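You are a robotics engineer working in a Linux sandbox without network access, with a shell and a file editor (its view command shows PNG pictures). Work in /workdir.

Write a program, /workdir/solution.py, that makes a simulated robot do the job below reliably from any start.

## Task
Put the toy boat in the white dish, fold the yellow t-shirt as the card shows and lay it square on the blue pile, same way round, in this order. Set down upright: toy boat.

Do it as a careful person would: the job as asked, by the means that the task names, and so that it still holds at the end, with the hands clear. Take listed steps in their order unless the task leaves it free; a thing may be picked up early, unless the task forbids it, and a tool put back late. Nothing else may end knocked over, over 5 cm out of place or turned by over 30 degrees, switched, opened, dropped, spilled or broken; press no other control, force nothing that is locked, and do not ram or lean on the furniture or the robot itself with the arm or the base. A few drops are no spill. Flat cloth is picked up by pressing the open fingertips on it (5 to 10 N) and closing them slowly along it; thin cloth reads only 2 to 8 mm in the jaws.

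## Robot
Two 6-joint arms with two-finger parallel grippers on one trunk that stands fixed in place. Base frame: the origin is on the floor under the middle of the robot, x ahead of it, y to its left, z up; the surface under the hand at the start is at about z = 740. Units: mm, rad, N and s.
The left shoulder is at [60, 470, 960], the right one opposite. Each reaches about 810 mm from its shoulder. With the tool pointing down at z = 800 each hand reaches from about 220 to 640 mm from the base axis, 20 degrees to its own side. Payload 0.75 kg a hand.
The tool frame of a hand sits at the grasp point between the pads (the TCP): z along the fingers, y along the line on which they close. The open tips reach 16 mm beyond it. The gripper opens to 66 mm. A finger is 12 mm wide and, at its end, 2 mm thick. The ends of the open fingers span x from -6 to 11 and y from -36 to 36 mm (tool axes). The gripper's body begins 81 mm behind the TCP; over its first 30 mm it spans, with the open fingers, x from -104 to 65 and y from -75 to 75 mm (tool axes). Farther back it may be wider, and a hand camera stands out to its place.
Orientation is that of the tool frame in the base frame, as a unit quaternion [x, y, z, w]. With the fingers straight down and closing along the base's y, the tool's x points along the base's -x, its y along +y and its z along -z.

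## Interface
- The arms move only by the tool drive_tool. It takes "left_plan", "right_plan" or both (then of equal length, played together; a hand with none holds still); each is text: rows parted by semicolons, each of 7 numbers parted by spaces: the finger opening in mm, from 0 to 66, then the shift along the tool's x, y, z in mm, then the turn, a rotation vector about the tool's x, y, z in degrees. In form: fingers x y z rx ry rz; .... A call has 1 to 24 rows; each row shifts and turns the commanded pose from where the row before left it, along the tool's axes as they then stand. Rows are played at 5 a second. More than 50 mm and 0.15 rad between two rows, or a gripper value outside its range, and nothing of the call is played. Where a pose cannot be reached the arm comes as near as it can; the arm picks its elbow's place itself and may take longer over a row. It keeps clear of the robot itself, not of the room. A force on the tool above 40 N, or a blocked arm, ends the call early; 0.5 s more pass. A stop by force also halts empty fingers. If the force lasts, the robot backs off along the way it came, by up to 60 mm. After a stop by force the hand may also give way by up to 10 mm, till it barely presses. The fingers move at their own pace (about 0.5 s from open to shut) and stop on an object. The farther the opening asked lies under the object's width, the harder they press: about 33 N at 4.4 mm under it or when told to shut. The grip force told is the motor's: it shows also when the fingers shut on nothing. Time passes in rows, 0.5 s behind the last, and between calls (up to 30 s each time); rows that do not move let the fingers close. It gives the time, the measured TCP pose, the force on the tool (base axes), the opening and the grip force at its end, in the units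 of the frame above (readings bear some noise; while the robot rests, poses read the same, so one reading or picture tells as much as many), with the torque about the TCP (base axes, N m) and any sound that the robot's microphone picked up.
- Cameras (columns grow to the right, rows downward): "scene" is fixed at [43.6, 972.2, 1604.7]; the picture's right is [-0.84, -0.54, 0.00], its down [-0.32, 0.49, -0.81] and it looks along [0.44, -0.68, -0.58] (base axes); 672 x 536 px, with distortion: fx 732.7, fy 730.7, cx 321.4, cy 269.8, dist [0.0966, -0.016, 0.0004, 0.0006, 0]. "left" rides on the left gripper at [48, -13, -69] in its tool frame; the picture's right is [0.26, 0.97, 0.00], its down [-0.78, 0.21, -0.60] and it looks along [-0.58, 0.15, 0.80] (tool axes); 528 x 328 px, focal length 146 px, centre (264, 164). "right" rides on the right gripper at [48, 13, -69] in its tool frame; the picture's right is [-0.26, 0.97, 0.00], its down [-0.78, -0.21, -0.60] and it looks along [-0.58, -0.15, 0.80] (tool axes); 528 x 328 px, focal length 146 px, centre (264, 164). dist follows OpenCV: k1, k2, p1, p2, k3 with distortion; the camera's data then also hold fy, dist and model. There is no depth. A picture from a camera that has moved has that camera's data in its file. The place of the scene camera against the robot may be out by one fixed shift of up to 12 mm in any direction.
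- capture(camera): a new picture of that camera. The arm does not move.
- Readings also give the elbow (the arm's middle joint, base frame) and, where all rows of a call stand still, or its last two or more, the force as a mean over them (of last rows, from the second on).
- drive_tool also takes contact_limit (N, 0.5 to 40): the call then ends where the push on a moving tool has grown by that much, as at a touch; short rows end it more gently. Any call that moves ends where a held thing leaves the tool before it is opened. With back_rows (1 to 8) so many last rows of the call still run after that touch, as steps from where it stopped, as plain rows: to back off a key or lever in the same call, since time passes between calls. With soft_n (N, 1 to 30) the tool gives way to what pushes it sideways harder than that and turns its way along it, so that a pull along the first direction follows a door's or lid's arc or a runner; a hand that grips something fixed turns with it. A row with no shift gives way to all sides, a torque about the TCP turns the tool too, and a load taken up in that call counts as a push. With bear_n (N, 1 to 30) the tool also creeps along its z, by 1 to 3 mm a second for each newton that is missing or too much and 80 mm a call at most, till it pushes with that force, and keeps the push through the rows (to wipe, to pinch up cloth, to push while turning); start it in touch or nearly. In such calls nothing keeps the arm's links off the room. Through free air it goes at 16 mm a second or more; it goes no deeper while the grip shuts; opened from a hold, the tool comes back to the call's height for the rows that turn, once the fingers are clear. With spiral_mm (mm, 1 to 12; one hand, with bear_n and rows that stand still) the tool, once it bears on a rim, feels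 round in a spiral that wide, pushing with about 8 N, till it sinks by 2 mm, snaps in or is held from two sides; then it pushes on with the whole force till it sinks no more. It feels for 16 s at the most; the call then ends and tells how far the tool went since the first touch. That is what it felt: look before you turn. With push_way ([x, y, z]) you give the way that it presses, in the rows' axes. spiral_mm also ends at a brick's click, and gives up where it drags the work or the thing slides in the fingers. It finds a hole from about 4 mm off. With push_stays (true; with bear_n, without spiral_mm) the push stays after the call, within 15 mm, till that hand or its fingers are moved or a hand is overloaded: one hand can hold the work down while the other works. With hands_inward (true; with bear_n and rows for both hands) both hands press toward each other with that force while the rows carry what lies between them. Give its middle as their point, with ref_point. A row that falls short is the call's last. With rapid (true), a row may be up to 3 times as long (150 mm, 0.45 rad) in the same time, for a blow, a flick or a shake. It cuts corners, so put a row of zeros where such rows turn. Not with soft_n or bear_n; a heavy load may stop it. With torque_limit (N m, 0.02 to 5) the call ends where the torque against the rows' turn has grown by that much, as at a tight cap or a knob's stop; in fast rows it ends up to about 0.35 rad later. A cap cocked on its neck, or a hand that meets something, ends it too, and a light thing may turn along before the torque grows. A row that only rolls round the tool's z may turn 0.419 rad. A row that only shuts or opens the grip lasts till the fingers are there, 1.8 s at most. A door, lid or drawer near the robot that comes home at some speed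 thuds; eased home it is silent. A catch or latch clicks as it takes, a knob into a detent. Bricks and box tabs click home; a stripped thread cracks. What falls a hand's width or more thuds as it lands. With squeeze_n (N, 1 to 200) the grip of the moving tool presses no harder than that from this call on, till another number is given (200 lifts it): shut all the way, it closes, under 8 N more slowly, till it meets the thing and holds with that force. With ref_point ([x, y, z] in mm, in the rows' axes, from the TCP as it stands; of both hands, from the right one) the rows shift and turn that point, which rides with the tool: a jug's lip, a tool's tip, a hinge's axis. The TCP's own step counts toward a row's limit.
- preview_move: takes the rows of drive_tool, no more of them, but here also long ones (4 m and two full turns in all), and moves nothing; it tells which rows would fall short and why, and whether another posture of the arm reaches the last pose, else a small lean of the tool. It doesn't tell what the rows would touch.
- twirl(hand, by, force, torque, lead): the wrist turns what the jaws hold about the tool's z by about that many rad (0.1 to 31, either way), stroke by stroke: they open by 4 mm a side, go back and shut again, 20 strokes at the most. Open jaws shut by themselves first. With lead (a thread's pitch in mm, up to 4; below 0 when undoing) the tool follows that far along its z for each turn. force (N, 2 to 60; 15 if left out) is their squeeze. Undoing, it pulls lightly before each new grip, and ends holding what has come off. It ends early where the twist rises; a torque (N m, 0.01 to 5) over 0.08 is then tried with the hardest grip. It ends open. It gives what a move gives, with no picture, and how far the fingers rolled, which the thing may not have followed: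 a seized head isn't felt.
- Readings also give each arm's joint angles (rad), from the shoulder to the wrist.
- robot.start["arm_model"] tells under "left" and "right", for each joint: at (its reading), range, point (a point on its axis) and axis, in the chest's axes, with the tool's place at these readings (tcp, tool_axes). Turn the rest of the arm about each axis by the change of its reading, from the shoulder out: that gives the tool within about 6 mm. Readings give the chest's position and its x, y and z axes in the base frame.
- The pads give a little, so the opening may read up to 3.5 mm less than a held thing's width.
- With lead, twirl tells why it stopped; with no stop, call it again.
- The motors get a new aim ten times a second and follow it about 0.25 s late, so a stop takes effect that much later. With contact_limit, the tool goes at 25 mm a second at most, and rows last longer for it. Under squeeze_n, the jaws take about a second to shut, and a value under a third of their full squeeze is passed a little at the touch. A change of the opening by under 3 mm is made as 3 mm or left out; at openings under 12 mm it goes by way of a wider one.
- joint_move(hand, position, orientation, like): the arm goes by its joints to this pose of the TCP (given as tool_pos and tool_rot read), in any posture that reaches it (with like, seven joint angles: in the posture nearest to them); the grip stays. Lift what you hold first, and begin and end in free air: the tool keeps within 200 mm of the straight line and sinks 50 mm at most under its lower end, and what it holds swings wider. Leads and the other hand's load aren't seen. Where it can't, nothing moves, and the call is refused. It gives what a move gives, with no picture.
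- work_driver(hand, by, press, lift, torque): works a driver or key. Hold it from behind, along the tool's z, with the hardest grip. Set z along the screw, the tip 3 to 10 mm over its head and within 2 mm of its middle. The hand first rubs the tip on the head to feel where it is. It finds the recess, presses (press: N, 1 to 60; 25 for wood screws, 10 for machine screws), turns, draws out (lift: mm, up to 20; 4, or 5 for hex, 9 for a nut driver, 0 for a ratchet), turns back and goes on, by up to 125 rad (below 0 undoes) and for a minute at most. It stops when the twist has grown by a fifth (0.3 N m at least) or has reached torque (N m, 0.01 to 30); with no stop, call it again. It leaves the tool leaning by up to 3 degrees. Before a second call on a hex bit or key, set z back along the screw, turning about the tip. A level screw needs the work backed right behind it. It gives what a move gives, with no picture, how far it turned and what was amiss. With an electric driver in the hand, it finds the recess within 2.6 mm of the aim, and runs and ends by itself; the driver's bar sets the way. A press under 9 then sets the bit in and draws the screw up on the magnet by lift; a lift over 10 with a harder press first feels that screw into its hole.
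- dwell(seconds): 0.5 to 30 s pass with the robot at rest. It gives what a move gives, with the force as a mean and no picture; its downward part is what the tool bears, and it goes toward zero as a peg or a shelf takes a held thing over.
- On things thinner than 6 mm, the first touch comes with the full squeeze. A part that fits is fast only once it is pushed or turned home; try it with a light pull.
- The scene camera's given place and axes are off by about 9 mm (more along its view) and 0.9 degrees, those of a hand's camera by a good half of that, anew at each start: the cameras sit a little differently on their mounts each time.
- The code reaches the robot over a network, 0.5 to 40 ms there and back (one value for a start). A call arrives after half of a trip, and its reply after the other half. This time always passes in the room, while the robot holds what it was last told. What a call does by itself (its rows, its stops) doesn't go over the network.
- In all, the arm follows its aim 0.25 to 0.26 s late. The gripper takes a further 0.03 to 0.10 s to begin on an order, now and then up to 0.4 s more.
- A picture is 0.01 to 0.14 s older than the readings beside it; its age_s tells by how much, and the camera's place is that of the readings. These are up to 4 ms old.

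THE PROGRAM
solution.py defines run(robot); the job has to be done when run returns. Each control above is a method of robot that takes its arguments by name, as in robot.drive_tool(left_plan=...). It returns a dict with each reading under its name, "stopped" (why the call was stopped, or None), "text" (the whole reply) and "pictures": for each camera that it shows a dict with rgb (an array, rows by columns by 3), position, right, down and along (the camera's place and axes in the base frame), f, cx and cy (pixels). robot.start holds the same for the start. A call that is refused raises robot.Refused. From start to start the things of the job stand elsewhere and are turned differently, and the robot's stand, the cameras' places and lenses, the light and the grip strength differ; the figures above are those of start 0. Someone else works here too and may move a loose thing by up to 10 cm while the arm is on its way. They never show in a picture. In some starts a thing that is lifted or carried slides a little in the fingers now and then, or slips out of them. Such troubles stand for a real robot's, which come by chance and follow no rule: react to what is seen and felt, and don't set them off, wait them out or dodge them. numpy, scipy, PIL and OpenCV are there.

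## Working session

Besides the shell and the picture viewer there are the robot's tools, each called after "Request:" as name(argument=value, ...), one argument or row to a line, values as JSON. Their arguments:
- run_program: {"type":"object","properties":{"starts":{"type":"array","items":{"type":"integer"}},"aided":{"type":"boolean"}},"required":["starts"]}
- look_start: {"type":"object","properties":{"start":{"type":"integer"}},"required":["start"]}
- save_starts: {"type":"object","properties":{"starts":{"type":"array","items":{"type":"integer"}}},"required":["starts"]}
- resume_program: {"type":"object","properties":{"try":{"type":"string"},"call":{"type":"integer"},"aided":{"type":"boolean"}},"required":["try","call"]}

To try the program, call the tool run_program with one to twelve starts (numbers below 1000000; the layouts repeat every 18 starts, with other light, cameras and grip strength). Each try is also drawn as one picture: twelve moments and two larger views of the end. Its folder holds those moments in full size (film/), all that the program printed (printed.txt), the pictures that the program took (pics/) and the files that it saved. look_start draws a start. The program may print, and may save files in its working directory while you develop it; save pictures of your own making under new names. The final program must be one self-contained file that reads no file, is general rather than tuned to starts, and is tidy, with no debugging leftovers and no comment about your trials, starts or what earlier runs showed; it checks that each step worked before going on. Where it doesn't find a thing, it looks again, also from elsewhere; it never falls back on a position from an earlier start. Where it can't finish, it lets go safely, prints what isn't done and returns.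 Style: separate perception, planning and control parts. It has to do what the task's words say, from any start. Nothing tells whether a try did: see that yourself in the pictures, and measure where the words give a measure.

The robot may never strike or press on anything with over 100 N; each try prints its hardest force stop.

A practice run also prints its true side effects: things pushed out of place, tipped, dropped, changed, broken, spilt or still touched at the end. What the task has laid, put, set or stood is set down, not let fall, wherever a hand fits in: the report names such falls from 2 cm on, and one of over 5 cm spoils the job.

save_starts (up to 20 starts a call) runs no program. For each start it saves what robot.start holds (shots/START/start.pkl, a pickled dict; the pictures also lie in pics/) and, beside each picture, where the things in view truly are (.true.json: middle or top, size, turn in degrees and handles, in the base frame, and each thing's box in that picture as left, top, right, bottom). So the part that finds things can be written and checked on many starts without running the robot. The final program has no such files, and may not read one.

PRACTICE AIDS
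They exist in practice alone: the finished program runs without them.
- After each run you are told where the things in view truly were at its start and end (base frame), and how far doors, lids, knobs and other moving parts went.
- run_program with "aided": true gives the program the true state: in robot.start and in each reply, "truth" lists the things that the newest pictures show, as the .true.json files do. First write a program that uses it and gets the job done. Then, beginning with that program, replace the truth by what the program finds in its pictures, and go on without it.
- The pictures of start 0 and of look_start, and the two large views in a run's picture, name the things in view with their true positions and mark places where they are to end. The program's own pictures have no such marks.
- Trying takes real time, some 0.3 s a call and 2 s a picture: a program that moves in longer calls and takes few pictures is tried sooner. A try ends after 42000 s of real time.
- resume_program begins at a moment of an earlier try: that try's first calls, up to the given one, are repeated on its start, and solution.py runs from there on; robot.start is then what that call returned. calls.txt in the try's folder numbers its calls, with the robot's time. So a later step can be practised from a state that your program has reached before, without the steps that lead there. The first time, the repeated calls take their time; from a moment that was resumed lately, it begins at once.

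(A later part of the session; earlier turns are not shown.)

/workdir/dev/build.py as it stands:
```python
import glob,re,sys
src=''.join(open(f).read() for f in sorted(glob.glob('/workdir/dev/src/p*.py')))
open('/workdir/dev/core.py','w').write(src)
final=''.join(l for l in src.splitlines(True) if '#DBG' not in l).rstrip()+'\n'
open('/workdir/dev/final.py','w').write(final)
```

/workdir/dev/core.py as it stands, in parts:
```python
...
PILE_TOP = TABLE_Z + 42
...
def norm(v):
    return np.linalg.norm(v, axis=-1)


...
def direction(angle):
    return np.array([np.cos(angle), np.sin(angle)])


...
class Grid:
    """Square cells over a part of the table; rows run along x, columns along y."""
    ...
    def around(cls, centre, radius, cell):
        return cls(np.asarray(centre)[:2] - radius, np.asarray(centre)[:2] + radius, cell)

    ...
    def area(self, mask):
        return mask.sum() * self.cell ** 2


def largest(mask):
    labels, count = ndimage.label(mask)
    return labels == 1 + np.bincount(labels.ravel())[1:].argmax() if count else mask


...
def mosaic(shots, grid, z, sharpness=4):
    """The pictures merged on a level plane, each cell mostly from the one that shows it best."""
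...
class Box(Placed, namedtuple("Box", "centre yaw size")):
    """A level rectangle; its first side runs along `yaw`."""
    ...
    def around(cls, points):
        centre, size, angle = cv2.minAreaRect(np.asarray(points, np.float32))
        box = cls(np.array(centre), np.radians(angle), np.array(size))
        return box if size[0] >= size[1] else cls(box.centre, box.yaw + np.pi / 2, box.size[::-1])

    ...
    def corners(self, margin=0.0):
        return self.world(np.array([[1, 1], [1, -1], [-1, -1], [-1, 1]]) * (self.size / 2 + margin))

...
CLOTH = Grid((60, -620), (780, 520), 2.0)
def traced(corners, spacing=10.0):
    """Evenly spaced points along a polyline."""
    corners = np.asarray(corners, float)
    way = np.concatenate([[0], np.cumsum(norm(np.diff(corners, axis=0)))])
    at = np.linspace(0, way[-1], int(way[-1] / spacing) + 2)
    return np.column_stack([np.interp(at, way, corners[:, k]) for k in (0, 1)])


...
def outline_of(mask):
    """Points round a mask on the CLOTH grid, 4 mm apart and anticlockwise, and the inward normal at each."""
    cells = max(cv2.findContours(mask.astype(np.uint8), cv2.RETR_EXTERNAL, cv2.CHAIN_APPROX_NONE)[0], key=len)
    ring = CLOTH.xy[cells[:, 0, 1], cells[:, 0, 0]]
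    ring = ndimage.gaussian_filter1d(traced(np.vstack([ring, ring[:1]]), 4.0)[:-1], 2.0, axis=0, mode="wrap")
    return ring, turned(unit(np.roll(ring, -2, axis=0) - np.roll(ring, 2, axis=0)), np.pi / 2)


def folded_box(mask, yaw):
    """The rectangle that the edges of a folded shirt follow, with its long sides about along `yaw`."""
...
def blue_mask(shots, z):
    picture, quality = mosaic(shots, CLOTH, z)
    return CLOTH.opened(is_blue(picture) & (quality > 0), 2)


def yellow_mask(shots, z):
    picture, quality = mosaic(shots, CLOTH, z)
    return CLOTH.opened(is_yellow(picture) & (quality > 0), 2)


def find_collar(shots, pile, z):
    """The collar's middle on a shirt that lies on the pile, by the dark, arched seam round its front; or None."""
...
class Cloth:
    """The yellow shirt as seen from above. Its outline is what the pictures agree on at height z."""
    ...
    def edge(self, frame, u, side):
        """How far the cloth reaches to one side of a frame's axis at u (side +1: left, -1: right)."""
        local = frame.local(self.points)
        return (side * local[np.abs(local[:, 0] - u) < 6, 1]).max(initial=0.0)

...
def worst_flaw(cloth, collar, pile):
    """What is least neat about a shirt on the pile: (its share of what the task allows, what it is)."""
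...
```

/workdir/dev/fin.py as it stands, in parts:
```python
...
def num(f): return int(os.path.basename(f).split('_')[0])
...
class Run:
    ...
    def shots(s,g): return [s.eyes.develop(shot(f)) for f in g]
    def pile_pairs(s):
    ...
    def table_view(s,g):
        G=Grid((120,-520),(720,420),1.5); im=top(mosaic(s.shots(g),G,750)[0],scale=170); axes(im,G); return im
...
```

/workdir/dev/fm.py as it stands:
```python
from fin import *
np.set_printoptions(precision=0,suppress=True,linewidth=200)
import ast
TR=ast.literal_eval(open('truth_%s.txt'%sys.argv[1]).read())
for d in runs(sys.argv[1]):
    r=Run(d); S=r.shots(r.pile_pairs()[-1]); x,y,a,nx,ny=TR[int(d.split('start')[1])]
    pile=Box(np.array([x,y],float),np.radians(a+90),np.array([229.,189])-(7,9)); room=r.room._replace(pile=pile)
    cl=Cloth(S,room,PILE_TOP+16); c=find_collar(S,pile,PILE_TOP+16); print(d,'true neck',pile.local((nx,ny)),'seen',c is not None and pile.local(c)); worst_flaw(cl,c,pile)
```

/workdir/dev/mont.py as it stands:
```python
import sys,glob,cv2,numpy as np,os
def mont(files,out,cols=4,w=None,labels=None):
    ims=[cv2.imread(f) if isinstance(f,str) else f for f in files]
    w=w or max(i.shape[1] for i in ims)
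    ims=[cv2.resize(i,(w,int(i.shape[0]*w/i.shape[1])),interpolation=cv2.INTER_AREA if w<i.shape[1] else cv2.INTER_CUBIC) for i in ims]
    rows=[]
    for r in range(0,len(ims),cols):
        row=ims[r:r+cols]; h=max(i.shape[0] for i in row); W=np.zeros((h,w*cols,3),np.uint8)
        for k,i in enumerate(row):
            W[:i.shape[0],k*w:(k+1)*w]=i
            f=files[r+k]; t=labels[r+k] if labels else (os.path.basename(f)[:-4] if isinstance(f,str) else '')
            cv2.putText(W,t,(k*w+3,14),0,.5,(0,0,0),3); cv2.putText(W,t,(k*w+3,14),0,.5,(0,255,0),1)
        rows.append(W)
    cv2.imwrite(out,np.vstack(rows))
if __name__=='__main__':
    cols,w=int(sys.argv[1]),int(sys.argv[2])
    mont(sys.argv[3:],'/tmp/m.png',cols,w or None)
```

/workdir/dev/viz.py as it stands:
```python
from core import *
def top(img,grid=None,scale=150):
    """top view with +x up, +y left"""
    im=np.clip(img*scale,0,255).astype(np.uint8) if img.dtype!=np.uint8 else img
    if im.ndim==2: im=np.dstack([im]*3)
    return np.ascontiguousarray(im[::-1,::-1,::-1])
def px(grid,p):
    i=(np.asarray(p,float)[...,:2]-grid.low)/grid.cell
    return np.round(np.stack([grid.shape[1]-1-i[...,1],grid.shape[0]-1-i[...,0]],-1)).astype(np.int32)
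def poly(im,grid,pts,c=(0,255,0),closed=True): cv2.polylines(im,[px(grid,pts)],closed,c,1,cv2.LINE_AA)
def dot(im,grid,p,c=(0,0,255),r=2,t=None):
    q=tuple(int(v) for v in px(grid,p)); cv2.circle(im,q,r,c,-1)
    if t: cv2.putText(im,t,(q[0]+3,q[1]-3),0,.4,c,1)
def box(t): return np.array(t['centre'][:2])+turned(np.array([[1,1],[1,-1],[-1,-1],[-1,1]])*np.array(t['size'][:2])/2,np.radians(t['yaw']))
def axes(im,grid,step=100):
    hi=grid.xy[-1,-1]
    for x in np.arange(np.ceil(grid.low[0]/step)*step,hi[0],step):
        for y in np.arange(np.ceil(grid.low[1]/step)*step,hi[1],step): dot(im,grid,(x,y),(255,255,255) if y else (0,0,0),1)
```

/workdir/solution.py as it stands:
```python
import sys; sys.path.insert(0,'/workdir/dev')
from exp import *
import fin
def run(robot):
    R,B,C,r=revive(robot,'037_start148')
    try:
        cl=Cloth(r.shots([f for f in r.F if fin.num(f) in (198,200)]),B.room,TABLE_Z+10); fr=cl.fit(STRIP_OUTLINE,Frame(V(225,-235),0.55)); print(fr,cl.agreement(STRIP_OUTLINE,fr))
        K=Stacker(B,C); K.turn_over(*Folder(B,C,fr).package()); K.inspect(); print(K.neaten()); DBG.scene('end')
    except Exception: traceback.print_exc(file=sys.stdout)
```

View /tmp/m.png

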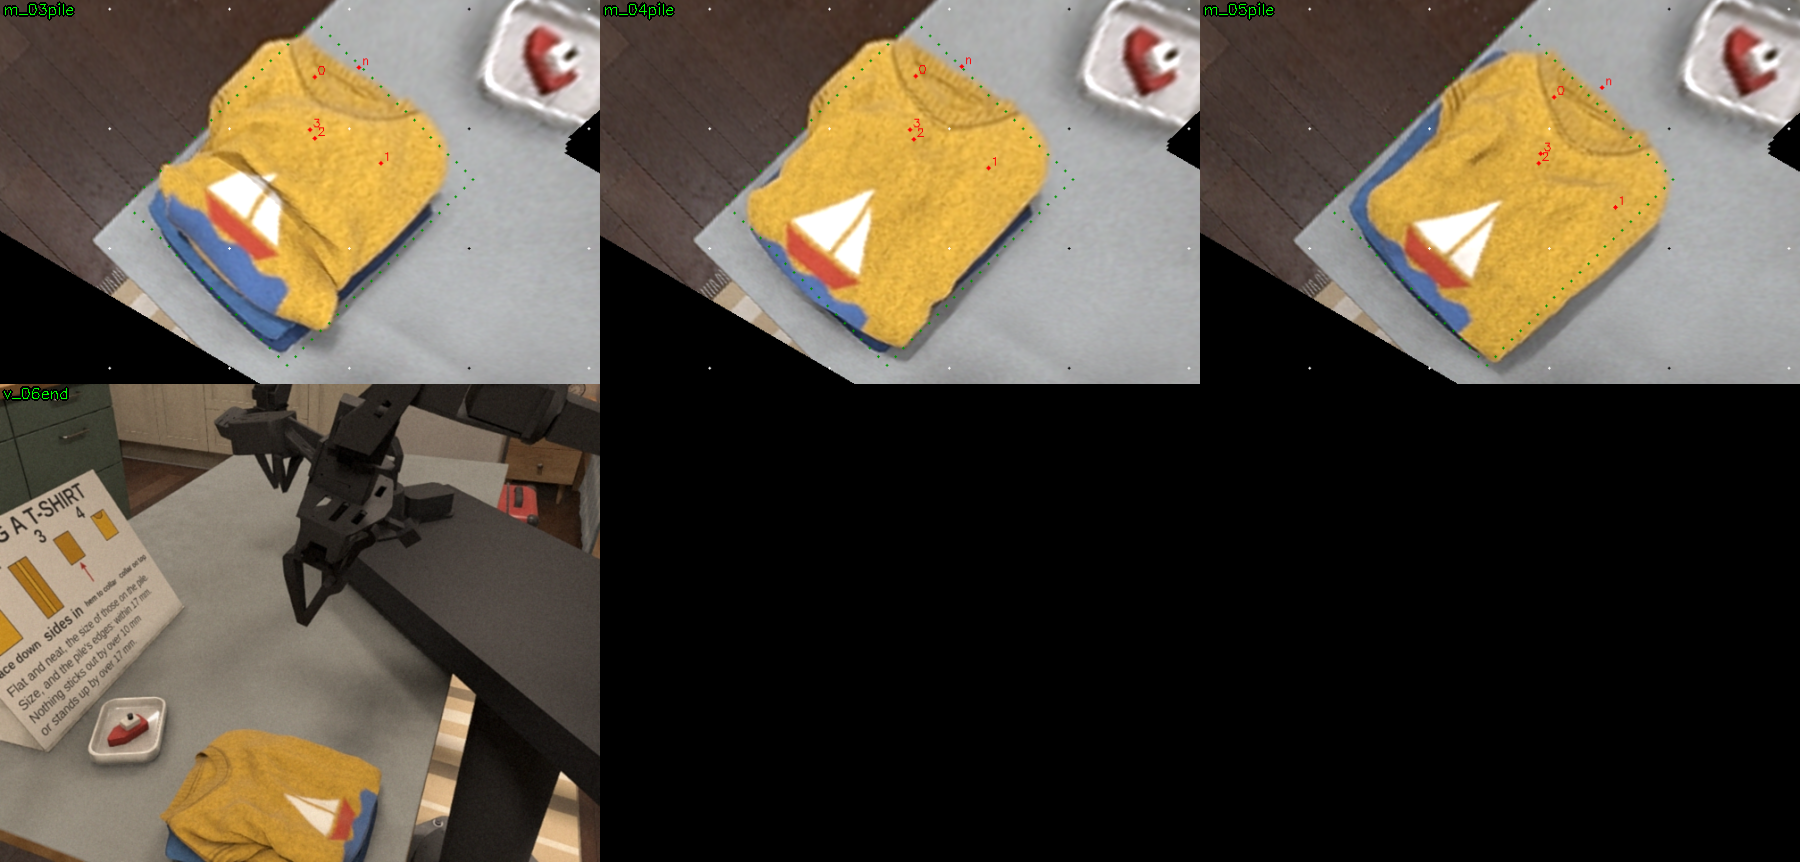

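```bash
cd /workdir/dev && python3 build.py && python3 lint.py && cp -r src src_041 && cp final.py ../solution.py && grep -c DBG ../solution.py; python3 -c "import ast;ast.parse(open('/workdir/solution.py').read())"
```

```text
undefined top u
longest 135 over120 39 over130 5
0
```

Request:
run_program(
  starts=[156,157,158,159,160,161,162,163,164,165,166,167],
)

```text
start 156: the program ran to its end; ended at 316 s after 241 calls; force stops 0; side effects: none; picture: runs/041_start156/film.png
truly, at the start (base frame, mm): toy boat middle [600.0, -210.0, 757.0], turned -110.0 degrees; white dish top [579.0, 171.0, 745.0], turned -88.0 degrees; yellow t-shirt middle [318.0, -35.0, 768.0], its own corners (two of the hem, then the upper outer ends) [[260.0, -4.0, 742.0], [270.0, -96.0, 742.0], [294.0, -128.0, 741.0], [292.0, 55.0, 741.0]], the middle of its top edge [411.0, -76.0, 742.0], 21% lying open; folded blue t-shirt middle [313.0, 236.0, 771.0], turned -85.0 degrees; folded blue t-shirt middle [315.0, 230.0, 750.0], turned -87.0 degrees; white dish middle [579.0, 171.0, 751.0], turned -88.0 degrees
truly, at the end (base frame, mm): toy boat middle [578.0, 170.0, 762.0], turned 151.0 degrees; white dish top [579.0, 171.0, 745.0], turned -88.0 degrees; yellow t-shirt middle [298.0, 233.0, 794.0], its own corners (two of the hem, then the upper outer ends) [[392.0, 304.0, 795.0], [363.0, 210.0, 791.0], [345.0, 229.0, 791.0], [322.0, 286.0, 794.0]], the middle of its top edge [417.0, 249.0, 783.0], 29% lying open; folded blue t-shirt middle [313.0, 236.0, 771.0], turned -85.0 degrees; folded blue t-shirt middle [315.0, 230.0, 750.0], turned -87.0 degrees; white dish middle [579.0, 171.0, 751.0], turned -88.0 degrees
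Done.

start 157: the program ran to its end; ended at 379 s after 285 calls; force stops 0; side effects: none; picture: runs/041_start157/film.png
truly, at the start (base frame, mm): toy boat middle [490.0, -223.0, 757.0], turned -3.0 degrees; white dish top [626.0, 190.0, 745.0], turned -91.0 degrees; yellow t-shirt middle [359.0, 9.0, 768.0], its own corners (two of the hem, then the upper outer ends) [[294.0, 4.0, 742.0], [351.0, -68.0, 742.0], [389.0, -82.0, 741.0], [289.0, 71.0, 741.0]], the middle of its top edge [460.0, 25.0, 742.0], 20% lying open; folded blue t-shirt middle [347.0, 278.0, 771.0], turned -97.0 degrees; folded blue t-shirt middle [345.0, 264.0, 750.0], turned -100.0 degrees; white dish middle [626.0, 190.0, 751.0], turned -91.0 degrees
truly, at the end (base frame, mm): toy boat middle [631.0, 187.0, 762.0], turned -26.0 degrees; white dish top [625.0, 190.0, 745.0], turned -91.0 degrees; yellow t-shirt middle [329.0, 283.0, 792.0], its own corners (two of the hem, then the upper outer ends) [[427.0, 322.0, 790.0], [394.0, 172.0, 778.0], [336.0, 243.0, 790.0], [348.0, 330.0, 794.0]], the middle of its top edge [456.0, 288.0, 782.0], 32% lying open; folded blue t-shirt middle [342.0, 283.0, 771.0], turned -94.0 degrees; folded blue t-shirt middle [343.0, 275.0, 750.0], turned -96.0 degrees; white dish middle [625.0, 190.0, 751.0], turned -91.0 degrees
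Done.

start 158: the program ran to its end; ended at 971 s after 695 calls; force stops 0; side effects: none; picture: runs/041_start158/film.png
truly, at the start (base frame, mm): toy boat middle [501.0, -267.0, 757.0], turned -68.0 degrees; white dish top [614.0, 88.0, 745.0], turned -115.0 degrees; yellow t-shirt middle [378.0, -110.0, 768.0], its own corners (two of the hem, then the upper outer ends) [[317.0, -84.0, 742.0], [335.0, -174.0, 742.0], [362.0, -205.0, 741.0], [344.0, -23.0, 741.0]], the middle of its top edge [474.0, -142.0, 742.0], 20% lying open; folded blue t-shirt middle [392.0, 160.0, 771.0], turned -91.0 degrees; folded blue t-shirt middle [391.0, 150.0, 750.0], turned -93.0 degrees; white dish middle [614.0, 88.0, 751.0], turned -115.0 degrees
truly, at the end (base frame, mm): toy boat middle [623.0, 112.0, 762.0], turned -32.0 degrees; white dish top [624.0, 114.0, 745.0], turned -118.0 degrees; yellow t-shirt middle [383.0, 164.0, 794.0], its own corners (two of the hem, then the upper outer ends) [[502.0, 222.0, 780.0], [465.0, 117.0, 788.0], [377.0, 152.0, 792.0], [432.0, 190.0, 793.0]], the middle of its top edge [494.0, 187.0, 790.0], 28% lying open; folded blue t-shirt middle [388.0, 165.0, 771.0], turned -87.0 degrees; folded blue t-shirt middle [389.0, 156.0, 750.0], turned -91.0 degrees
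Folding the shirt again: it doesn't lie square on the pile
Folding the shirt again: its collar doesn't show in the middle
Done.

start 159: the program ran to its end; ended at 389 s after 284 calls; force stops 0; side effects: none; picture: runs/041_start159/film.png
truly, at the start (base frame, mm): toy boat middle [367.0, -94.0, 757.0], turned -129.0 degrees; white dish top [612.0, 208.0, 745.0], turned -81.0 degrees; yellow t-shirt middle [364.0, 86.0, 768.0], its own corners (two of the hem, then the upper outer ends) [[310.0, 124.0, 742.0], [308.0, 32.0, 742.0], [328.0, -4.0, 741.0], [350.0, 178.0, 741.0]], the middle of its top edge [451.0, 34.0, 742.0], 20% lying open; folded blue t-shirt middle [357.0, 343.0, 771.0], turned -103.0 degrees; folded blue t-shirt middle [353.0, 333.0, 750.0], turned -106.0 degrees; white dish middle [612.0, 208.0, 751.0], turned -81.0 degrees
truly, at the end (base frame, mm): toy boat middle [617.0, 208.0, 762.0], turned -24.0 degrees; white dish top [612.0, 208.0, 745.0], turned -81.0 degrees; yellow t-shirt middle [341.0, 345.0, 794.0], its own corners (two of the hem, then the upper outer ends) [[459.0, 364.0, 784.0], [415.0, 270.0, 787.0], [366.0, 344.0, 792.0], [400.0, 383.0, 798.0]], the middle of its top edge [447.0, 337.0, 790.0], 27% lying open; white dish middle [612.0, 208.0, 751.0], turned -81.0 degrees
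Done.

start 160: the program ran to its end; ended at 860 s after 646 calls; force stops 0; side effects: none; picture: runs/041_start160/film.png
truly, at the start (base frame, mm): toy boat middle [470.0, -204.0, 757.0], turned 123.0 degrees; white dish top [562.0, 176.0, 745.0], turned -74.0 degrees; yellow t-shirt middle [422.0, 36.0, 768.0], its own corners (two of the hem, then the upper outer ends) [[369.0, 74.0, 742.0], [366.0, -17.0, 742.0], [386.0, -53.0, 741.0], [409.0, 129.0, 741.0]], the middle of its top edge [509.0, -17.0, 742.0], 21% lying open; folded blue t-shirt middle [345.0, 276.0, 771.0], turned -83.0 degrees; folded blue t-shirt middle [347.0, 271.0, 750.0], turned -86.0 degrees; white dish middle [562.0, 176.0, 751.0], turned -74.0 degrees; folding card middle [761.0, 145.0, 872.0], turned -94.0 degrees
truly, at the end (base frame, mm): toy boat middle [535.0, 235.0, 762.0], turned -45.0 degrees; white dish top [536.0, 231.0, 745.0], turned -76.0 degrees; yellow t-shirt middle [330.0, 265.0, 794.0], its own corners (two of the hem, then the upper outer ends) [[410.0, 313.0, 787.0], [414.0, 241.0, 790.0], [345.0, 270.0, 795.0], [348.0, 333.0, 788.0]], the middle of its top edge [449.0, 296.0, 783.0], 29% lying open; folded blue t-shirt middle [345.0, 268.0, 771.0], turned -83.0 degrees; folded blue t-shirt middle [347.0, 276.0, 750.0], turned -83.0 degrees; white dish middle [536.0, 231.0, 751.0], turned -76.0 degrees
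The dish has been moved.
Folding the shirt again: its collar doesn't show in the middle
Done.

start 161: the program ran to its end; ended at 597 s after 453 calls; force stops 0; side effects: none; picture: runs/041_start161/film.png
truly, at the start (base frame, mm): toy boat middle [469.0, -184.0, 757.0], turned -18.0 degrees; white dish top [590.0, 237.0, 745.0], turned -61.0 degrees; yellow t-shirt middle [440.0, 32.0, 768.0], its own corners (two of the hem, then the upper outer ends) [[375.0, 28.0, 742.0], [430.0, -45.0, 742.0], [468.0, -61.0, 741.0], [372.0, 95.0, 741.0]], the middle of its top edge [541.0, 45.0, 742.0], 21% lying open; folded blue t-shirt middle [352.0, 302.0, 771.0], turned -83.0 degrees; folded blue t-shirt middle [354.0, 299.0, 750.0], turned -85.0 degrees; white dish middle [590.0, 237.0, 751.0], turned -61.0 degrees
truly, at the end (base frame, mm): toy boat middle [590.0, 236.0, 762.0], turned -23.0 degrees; white dish top [590.0, 237.0, 745.0], turned -61.0 degrees; yellow t-shirt middle [340.0, 311.0, 794.0], its own corners (two of the hem, then the upper outer ends) [[429.0, 392.0, 788.0], [427.0, 263.0, 790.0], [383.0, 257.0, 806.0], [371.0, 365.0, 799.0]], the middle of its top edge [449.0, 343.0, 783.0], 27% lying open; folded blue t-shirt middle [347.0, 303.0, 771.0], turned -80.0 degrees; folded blue t-shirt middle [350.0, 308.0, 750.0], turned -81.0 degrees; white dish middle [590.0, 237.0, 751.0], turned -61.0 degrees
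Looking at the shirt again: the cloth slipped or the move was cut short
Looking at the shirt again: the cloth slipped or the move was cut short
Done.

start 162: the program ran to its end; ended at 377 s after 296 calls; force stops 0; side effects: none; picture: runs/041_start162/film.png
truly, at the start (base frame, mm): toy boat middle [544.0, -12.0, 757.0], turned -153.0 degrees; white dish top [562.0, 216.0, 745.0], turned -91.0 degrees; yellow t-shirt middle [347.0, -11.0, 768.0], its own corners (two of the hem, then the upper outer ends) [[291.0, 22.0, 742.0], [296.0, -70.0, 742.0], [319.0, -104.0, 741.0], [326.0, 79.0, 741.0]], the middle of its top edge [439.0, -57.0, 742.0], 21% lying open; folded blue t-shirt middle [356.0, 272.0, 771.0], turned -77.0 degrees; folded blue t-shirt middle [358.0, 270.0, 750.0], turned -80.0 degrees; white dish middle [562.0, 216.0, 751.0], turned -91.0 degrees
truly, at the end (base frame, mm): toy boat middle [565.0, 214.0, 762.0], turned 155.0 degrees; white dish top [562.0, 216.0, 745.0], turned -91.0 degrees; yellow t-shirt middle [352.0, 271.0, 793.0], its own corners (two of the hem, then the upper outer ends) [[432.0, 352.0, 789.0], [421.0, 271.0, 791.0], [396.0, 244.0, 799.0], [389.0, 292.0, 790.0]], the middle of its top edge [462.0, 318.0, 779.0], 28% lying open; folded blue t-shirt middle [355.0, 272.0, 771.0], turned -75.0 degrees; folded blue t-shirt middle [358.0, 275.0, 750.0], turned -76.0 degrees; white dish middle [562.0, 216.0, 751.0], turned -91.0 degrees
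Done.

start 163: the program ran to its end; ended at 824 s after 615 calls; force stops 0; side effects: none; picture: runs/041_start163/film.png
truly, at the start (base frame, mm): toy boat middle [510.0, -177.0, 757.0], turned 29.0 degrees; white dish top [571.0, 226.0, 745.0], turned -113.0 degrees; yellow t-shirt middle [418.0, -13.0, 768.0], its own corners (two of the hem, then the upper outer ends) [[352.0, -5.0, 742.0], [395.0, -87.0, 742.0], [429.0, -109.0, 741.0], [361.0, 61.0, 741.0]], the middle of its top edge [519.0, -17.0, 742.0], 20% lying open; folded blue t-shirt middle [344.0, 288.0, 771.0], turned -94.0 degrees; folded blue t-shirt middle [342.0, 276.0, 750.0], turned -96.0 degrees
truly, at the end (base frame, mm): toy boat middle [570.0, 229.0, 762.0], turned -25.0 degrees; white dish top [571.0, 226.0, 745.0], turned -113.0 degrees; yellow t-shirt middle [333.0, 284.0, 794.0], its own corners (two of the hem, then the upper outer ends) [[421.0, 352.0, 783.0], [376.0, 221.0, 792.0], [363.0, 297.0, 793.0], [364.0, 354.0, 791.0]], the middle of its top edge [458.0, 285.0, 773.0], 30% lying open; folded blue t-shirt middle [338.0, 289.0, 771.0], turned -92.0 degrees; folded blue t-shirt middle [339.0, 287.0, 750.0], turned -93.0 degrees; white dish middle [571.0, 226.0, 751.0], turned -113.0 degrees
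Trying again: the fingers missed the boat
Folding the shirt again: something sticks out
Done.

start 164: the program ran to its end; ended at 657 s after 498 calls; force stops 0; side effects: none; picture: runs/041_start164/film.png
truly, at the start (base frame, mm): toy boat middle [470.0, -258.0, 757.0], turned 90.0 degrees; white dish top [627.0, 130.0, 745.0], turned -109.0 degrees; yellow t-shirt middle [367.0, -85.0, 768.0], its own corners (two of the hem, then the upper outer ends) [[309.0, -55.0, 742.0], [319.0, -146.0, 742.0], [343.0, -179.0, 741.0], [341.0, 5.0, 741.0]], the middle of its top edge [461.0, -126.0, 742.0], 20% lying open; folded blue t-shirt middle [360.0, 198.0, 771.0], turned -80.0 degrees; folded blue t-shirt middle [362.0, 196.0, 750.0], turned -82.0 degrees; white dish middle [627.0, 130.0, 751.0], turned -109.0 degrees
truly, at the end (base frame, mm): toy boat middle [626.0, 133.0, 762.0], turned -31.0 degrees; white dish top [627.0, 130.0, 745.0], turned -109.0 degrees; yellow t-shirt middle [363.0, 187.0, 792.0], its own corners (two of the hem, then the upper outer ends) [[431.0, 265.0, 785.0], [445.0, 151.0, 786.0], [383.0, 201.0, 793.0], [394.0, 236.0, 795.0]], the middle of its top edge [484.0, 216.0, 774.0], 32% lying open; folded blue t-shirt middle [368.0, 185.0, 771.0], turned -80.0 degrees; folded blue t-shirt middle [370.0, 190.0, 750.0], turned -80.0 degrees
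Trying again: the boat slipped or the move was cut short
Folding the shirt again: the cloth slipped or the move was cut short
Done.

start 165: the program ran to its end; ended at 324 s after 252 calls; force stops 0; side effects: none; picture: runs/041_start165/film.png
truly, at the start (base frame, mm): toy boat middle [537.0, -186.0, 757.0], turned 161.0 degrees; white dish top [529.0, 99.0, 745.0], turned -86.0 degrees; yellow t-shirt middle [341.0, -30.0, 768.0], its own corners (two of the hem, then the upper outer ends) [[278.0, -13.0, 742.0], [308.0, -100.0, 742.0], [338.0, -127.0, 741.0], [296.0, 52.0, 741.0]], the middle of its top edge [441.0, -49.0, 742.0], 20% lying open; folded blue t-shirt middle [320.0, 261.0, 771.0], turned -92.0 degrees; folded blue t-shirt middle [318.0, 251.0, 750.0], turned -94.0 degrees; white dish middle [529.0, 99.0, 751.0], turned -86.0 degrees; folding card middle [754.0, -13.0, 872.0], turned -83.0 degrees
truly, at the end (base frame, mm): toy boat middle [544.0, 124.0, 762.0], turned 146.0 degrees; white dish top [538.0, 126.0, 745.0], turned -83.0 degrees; white dish middle [538.0, 126.0, 751.0], turned -83.0 degrees
Done.

start 166: the program ran to its end; ended at 1597 s after 1166 calls; force stops 0; side effects: none; picture: runs/041_start166/film.png
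truly, at the start (base frame, mm): toy boat middle [478.0, -294.0, 757.0], turned 48.0 degrees; white dish top [644.0, -90.0, 745.0], turned -106.0 degrees; yellow t-shirt middle [288.0, -103.0, 768.0], its own corners (two of the hem, then the upper outer ends) [[265.0, -41.0, 742.0], [211.0, -115.0, 742.0], [207.0, -156.0, 741.0], [329.0, -19.0, 741.0]], the middle of its top edge [329.0, -196.0, 742.0], 21% lying open; folded blue t-shirt middle [547.0, 131.0, 771.0], turned -133.0 degrees; folded blue t-shirt middle [540.0, 125.0, 750.0], turned -136.0 degrees; folding card middle [712.0, -322.0, 872.0], turned -131.0 degrees
truly, at the end (base frame, mm): toy boat middle [680.0, -96.0, 762.0], turned 32.0 degrees; white dish top [674.0, -101.0, 745.0], turned -111.0 degrees; yellow t-shirt middle [542.0, 144.0, 790.0], its own corners (two of the hem, then the upper outer ends) [[695.0, 179.0, 762.0], [563.0, 50.0, 789.0], [547.0, 112.0, 792.0], [583.0, 108.0, 797.0]], the middle of its top edge [613.0, 49.0, 783.0], 33% lying open; folding card middle [712.0, -322.0, 872.0], turned -131.0 degrees
Folding the shirt again: the cloth is out of reach
Folding the shirt again: its edges are not on the pile's
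Folding the shirt again: something sticks out
Not done: the t-shirt does not lie neatly on the pile (its collar doesn't show in the middle).

start 167: the program ran to its end; ended at 397 s after 293 calls; force stops 0; side effects: none; picture: runs/041_start167/film.png
truly, at the start (base frame, mm): toy boat middle [421.0, -201.0, 757.0], turned -129.0 degrees; white dish top [651.0, 177.0, 745.0], turned -124.0 degrees; yellow t-shirt middle [362.0, -39.0, 768.0], its own corners (two of the hem, then the upper outer ends) [[301.0, -14.0, 742.0], [320.0, -104.0, 742.0], [347.0, -134.0, 741.0], [327.0, 48.0, 741.0]], the middle of its top edge [459.0, -70.0, 742.0], 20% lying open; folded blue t-shirt middle [342.0, 315.0, 771.0], turned -92.0 degrees; folded blue t-shirt middle [341.0, 305.0, 750.0], turned -94.0 degrees
truly, at the end (base frame, mm): toy boat middle [656.0, 175.0, 762.0], turned 154.0 degrees; white dish top [651.0, 177.0, 745.0], turned -124.0 degrees; yellow t-shirt middle [332.0, 308.0, 794.0], its own corners (two of the hem, then the upper outer ends) [[416.0, 342.0, 787.0], [393.0, 264.0, 788.0], [348.0, 286.0, 790.0], [399.0, 309.0, 796.0]], the middle of its top edge [451.0, 316.0, 783.0], 28% lying open; folded blue t-shirt middle [343.0, 315.0, 750.0], turned -90.0 degrees
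Done.
```

```bash
cd /workdir/dev && cat > truth_041.txt <<'E'
{156:(313,236,-85,417,249),157:(342,283,-94,456,288),158:(388,165,-87,494,187),159:(352,345,-101,447,337),160:(345,268,-83,449,296),161:(347,303,-80,449,343),162:(355,272,-75,462,318),163:(338,289,-92,458,285),164:(368,185,-80,484,216),165:(320,261,-92,420,261),166:(547,131,-133,613,49),167:(342,315,-89,451,316)}
E
python3 fin.py end 041 && python3 fm.py 041 2>&1 | tail -30
```

```text
041_start156 true neck [105.   4.] seen [76.  1.]
  size [-5.  0.] edges [ -1. -18.   1.  13.] sides -6.474126 3.3610244 neck [88.  3.] [18. 72.  6. 32.  8.]
041_start157 true neck [113.  13.] seen [109.  13.]
  size [-4. 12.] edges [ 5. -1.  7. -3.] sides -3.0924652 9.358349 neck [104.  17.] [49. 37. 19. 33. 55.]
041_start158 true neck [107.  16.] seen [76. 14.]
  size [-10.  -4.] edges [ -2. -11.  -2.   1.] sides -5.84842 1.3352916 neck [79. 15.] [38. 43. 10. 23. 56.]
041_start159 true neck [95. 10.] seen [71. 10.]
  size [-17.   2.] edges [  1. -15.   0.  -3.] sides -13.843522 5.0368466 neck [73. 13.] [70. 59. 24. 52. 39.]
041_start160 true neck [107.  15.] seen [89.  6.]
  size [-6. -8.] edges [ -4. -13.  -4.   7.] sides -8.984568 -1.5321516 neck [96.  2.] [32. 51. 29. 25. 24.]
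041_start161 true neck [107.  22.] seen [97. 22.]
  size [-17.  -7.] edges [  4. -11. -12.  -6.] sides -20.466047 7.549598 neck [97.  8.] [67. 49. 36. 28. 56.]
041_start162 true neck [115.  17.] seen [101.  19.]
  size [-14. -13.] edges [ -2. -11. -11.  -3.] sides -17.607851 0.7599196 neck [103.   5.] [54. 45. 53. 12. 57.]
041_start163 true neck [120.   0.] seen [ 94. -59.]
  size [-6. -5.] edges [-60.  -7.  56.   1.] sides -62.53481 57.25579 neck [95. -1.] [ 23. 242.   1.  27.   3.]
041_start164 true neck [120.  10.] seen [102.   6.]
  size [-11.  12.] edges [ 9. -4.  3. -7.] sides -1.6017091 11.227999 neck [98. -3.] [49. 45. 36. 18. 12.]
041_start165 true neck [100.   3.] seen [ 90. -13.]
  size [-10. -12.] edges [-16.  -8.   4.  -2.] sides -20.789837 8.208807 neck [90.  2.] [48. 65. 34. 31. 10.]
041_start166 true neck [104. -15.] seen [ 88. -13.]
  size [-0. 25.] edges [ 24. -15.   2.  15.] sides -3.9340682 24.355902 neck [ 99. -27.] [101.  97.  18.  41.  96.]
041_start167 true neck [109.  -1.] seen [ 92. -11.]
  size [-5. -8.] edges [-13.  -5.   4.  -0.] sides -16.037737 6.4160266 neck [91.  1.] [33. 51. 21. 25.  8.]
```

View /tmp/m.png

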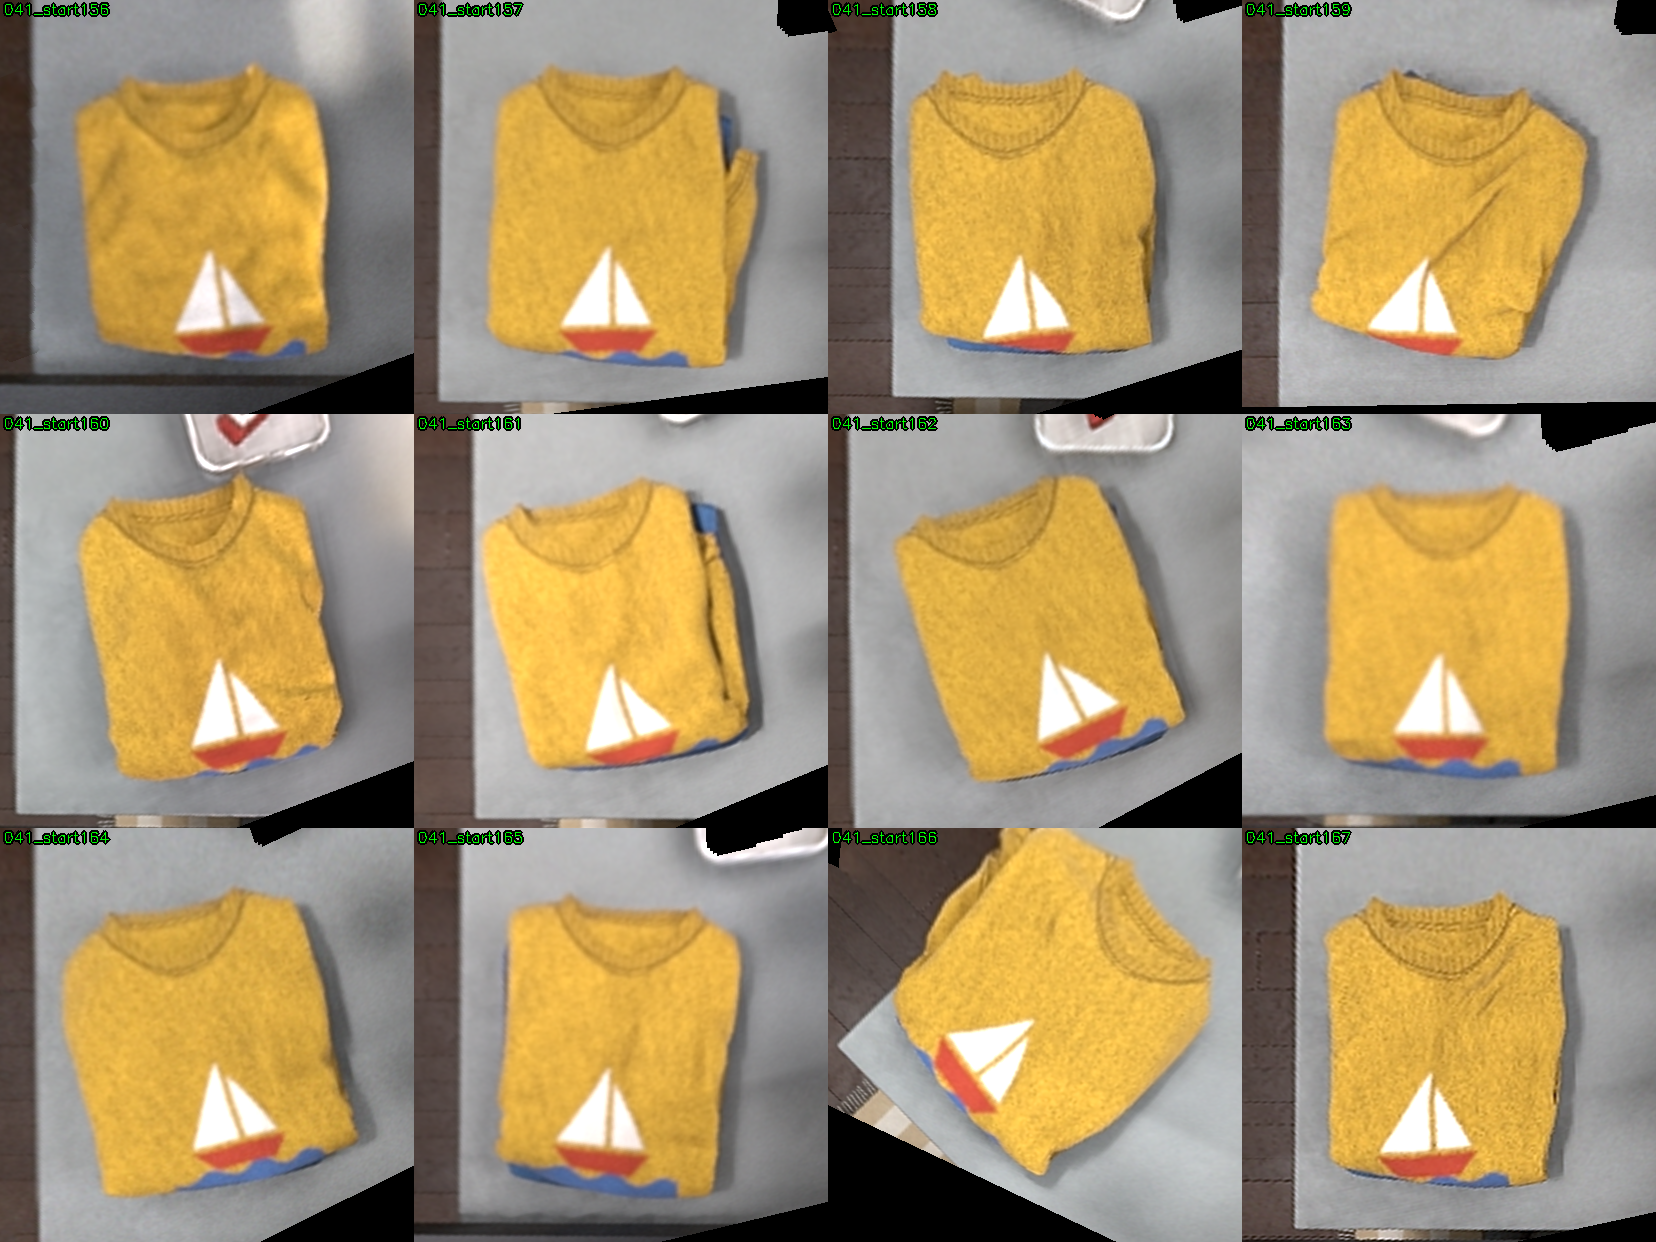

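```bash
cd /workdir/dev && cat > t89.py <<'E'
from fin import *
import ast
np.set_printoptions(precision=0,suppress=True,linewidth=200)
TR=ast.literal_eval(open('truth_041.txt').read()); ims=[]
for d in ('041_start157','041_start161'):
    r=Run(d); x,y,a,nx,ny=TR[int(d.split('start')[1])]; print([num(g[0]) for g in r.pile_pairs()])
    for g in r.pile_pairs()[-4:]:
        S=r.shots(g); m=blue_mask(S,PILE_TOP-6)|yellow_mask(S,798)&(norm(CLOTH.xy-(S[0].position+S[1].position)[:2]/2-25*direction(r.room.pile.yaw))<170)
        if CLOTH.area(yellow_mask(S,798)&largest(m))<20000: pile=folded_box(largest(blue_mask(S,PILE_TOP-6)),r.room.pile.yaw); continue
        if g==r.pile_pairs()[-1]: pile=Box(np.array([x,y],float),np.radians(a+90),np.array([229.,189])-(7,9))
        cl=Cloth(S,r.room._replace(pile=pile),PILE_TOP+16); p=folded_box(cl.mask,pile.yaw); worst_flaw(cl,find_collar(S,pile,798),pile)
        print(np.array([cl.edge(p,u,-1) for u in np.linspace(-0.42,0.3,25)*p.size[0]]))
        G=Grid.around(p.centre,165,0.8); im=top(mosaic(S,G,798)[0],scale=170)
        for q in outline_of(cl.mask)[0]: dot(im,G,q,(0,0,255),1)
        for q in traced(np.vstack([p.corners(),p.corners()[:1]])): dot(im,G,q,(0,150,0),1)
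        ims.append(im)
mont(ims,'/tmp/m.png',3)
E
python3 t89.py
```

```text
[228, 238, 278, 306, 316]
  size [-1. 20.] edges [ 5. -2. 15.  1.] sides -2.9800055 19.328993 neck [103.  27.] [80. 77. 37. 43. 82.]
[ 94.  94.  94.  93.  93.  94.  94.  97.  98. 100. 100. 101. 102. 103. 103. 104. 105. 107. 108. 108. 108. 108. 108. 107. 103.]
  size [ 2. 18.] edges [ 4. -0. 13.  2.] sides -2.9800055 16.968683 neck [104.  19.] [72. 68. 29. 34. 56.]
[ 94.  94.  94.  94.  94.  95.  96.  99. 101. 102. 102. 102. 103. 104. 104. 105. 105. 107. 107. 107. 107. 106. 105. 103. 100.]
  size [-4. 12.] edges [ 5. -1.  7. -3.] sides -3.0924652 9.358349 neck [104.  17.] [49. 37. 19. 33. 55.]
[ 94.  94.  93.  94.  94.  95.  96.  96.  96.  97.  97. 100. 102. 103. 104. 104. 105. 105. 104. 102. 101. 101. 101. 101.  92.]
[436, 445, 482, 491]
  size [-10.  -5.] edges [  5.  -6. -11.  -4.] sides -19.016457 8.096986 neck [98.  9.] [40. 46. 29. 23. 56.]
[86. 87. 88. 89. 90. 90. 90. 91. 91. 91. 92. 93. 93. 93. 94. 94. 94. 94. 94. 93. 91. 90. 88. 85. 82.]
  size [-17.  -7.] edges [  4. -11. -12.  -6.] sides -20.466047 7.549598 neck [97.  8.] [67. 49. 36. 28. 56.]
[87. 88. 88. 89. 89. 90. 90. 90. 90. 91. 91. 92. 92. 93. 93. 95. 95. 94. 93. 92. 90. 90. 88. 86. 77.]
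```

View /tmp/m.png

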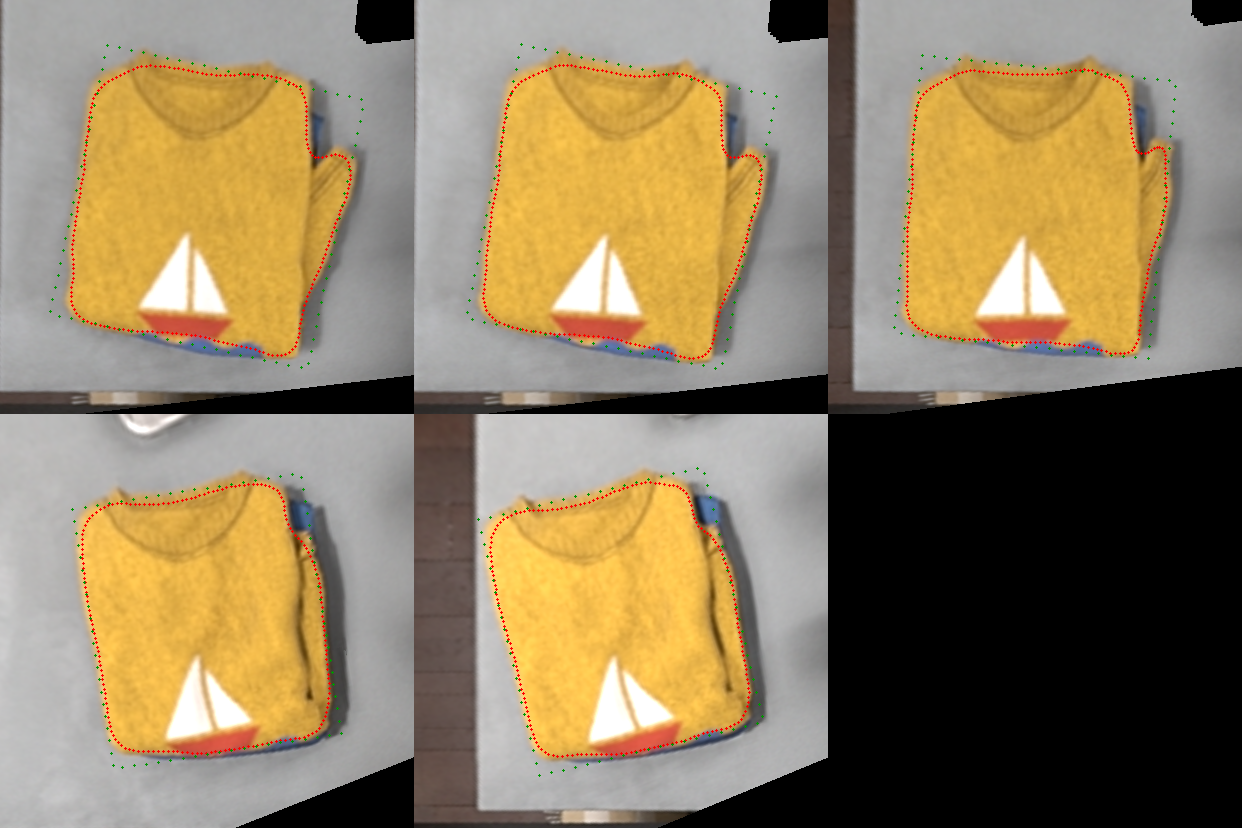

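```bash
cd /workdir/dev && python3 fin.py pile 041_start166 041_start158 041_start160 041_start163 && cp /tmp/m.png /tmp/m1.png && python3 - <<'E'
from fin import *
r=Run('041_start166'); ims=[];L=[]
for g in r.groups:
    if any('right' in f for f in g) and len(g)>1: ims.append(r.table_view(g)[:,130:]); L.append('%d'%num(g[0]))
print(len(ims)); mont(ims,'/tmp/m.png',7,270,L)
E
```

```text
46
```

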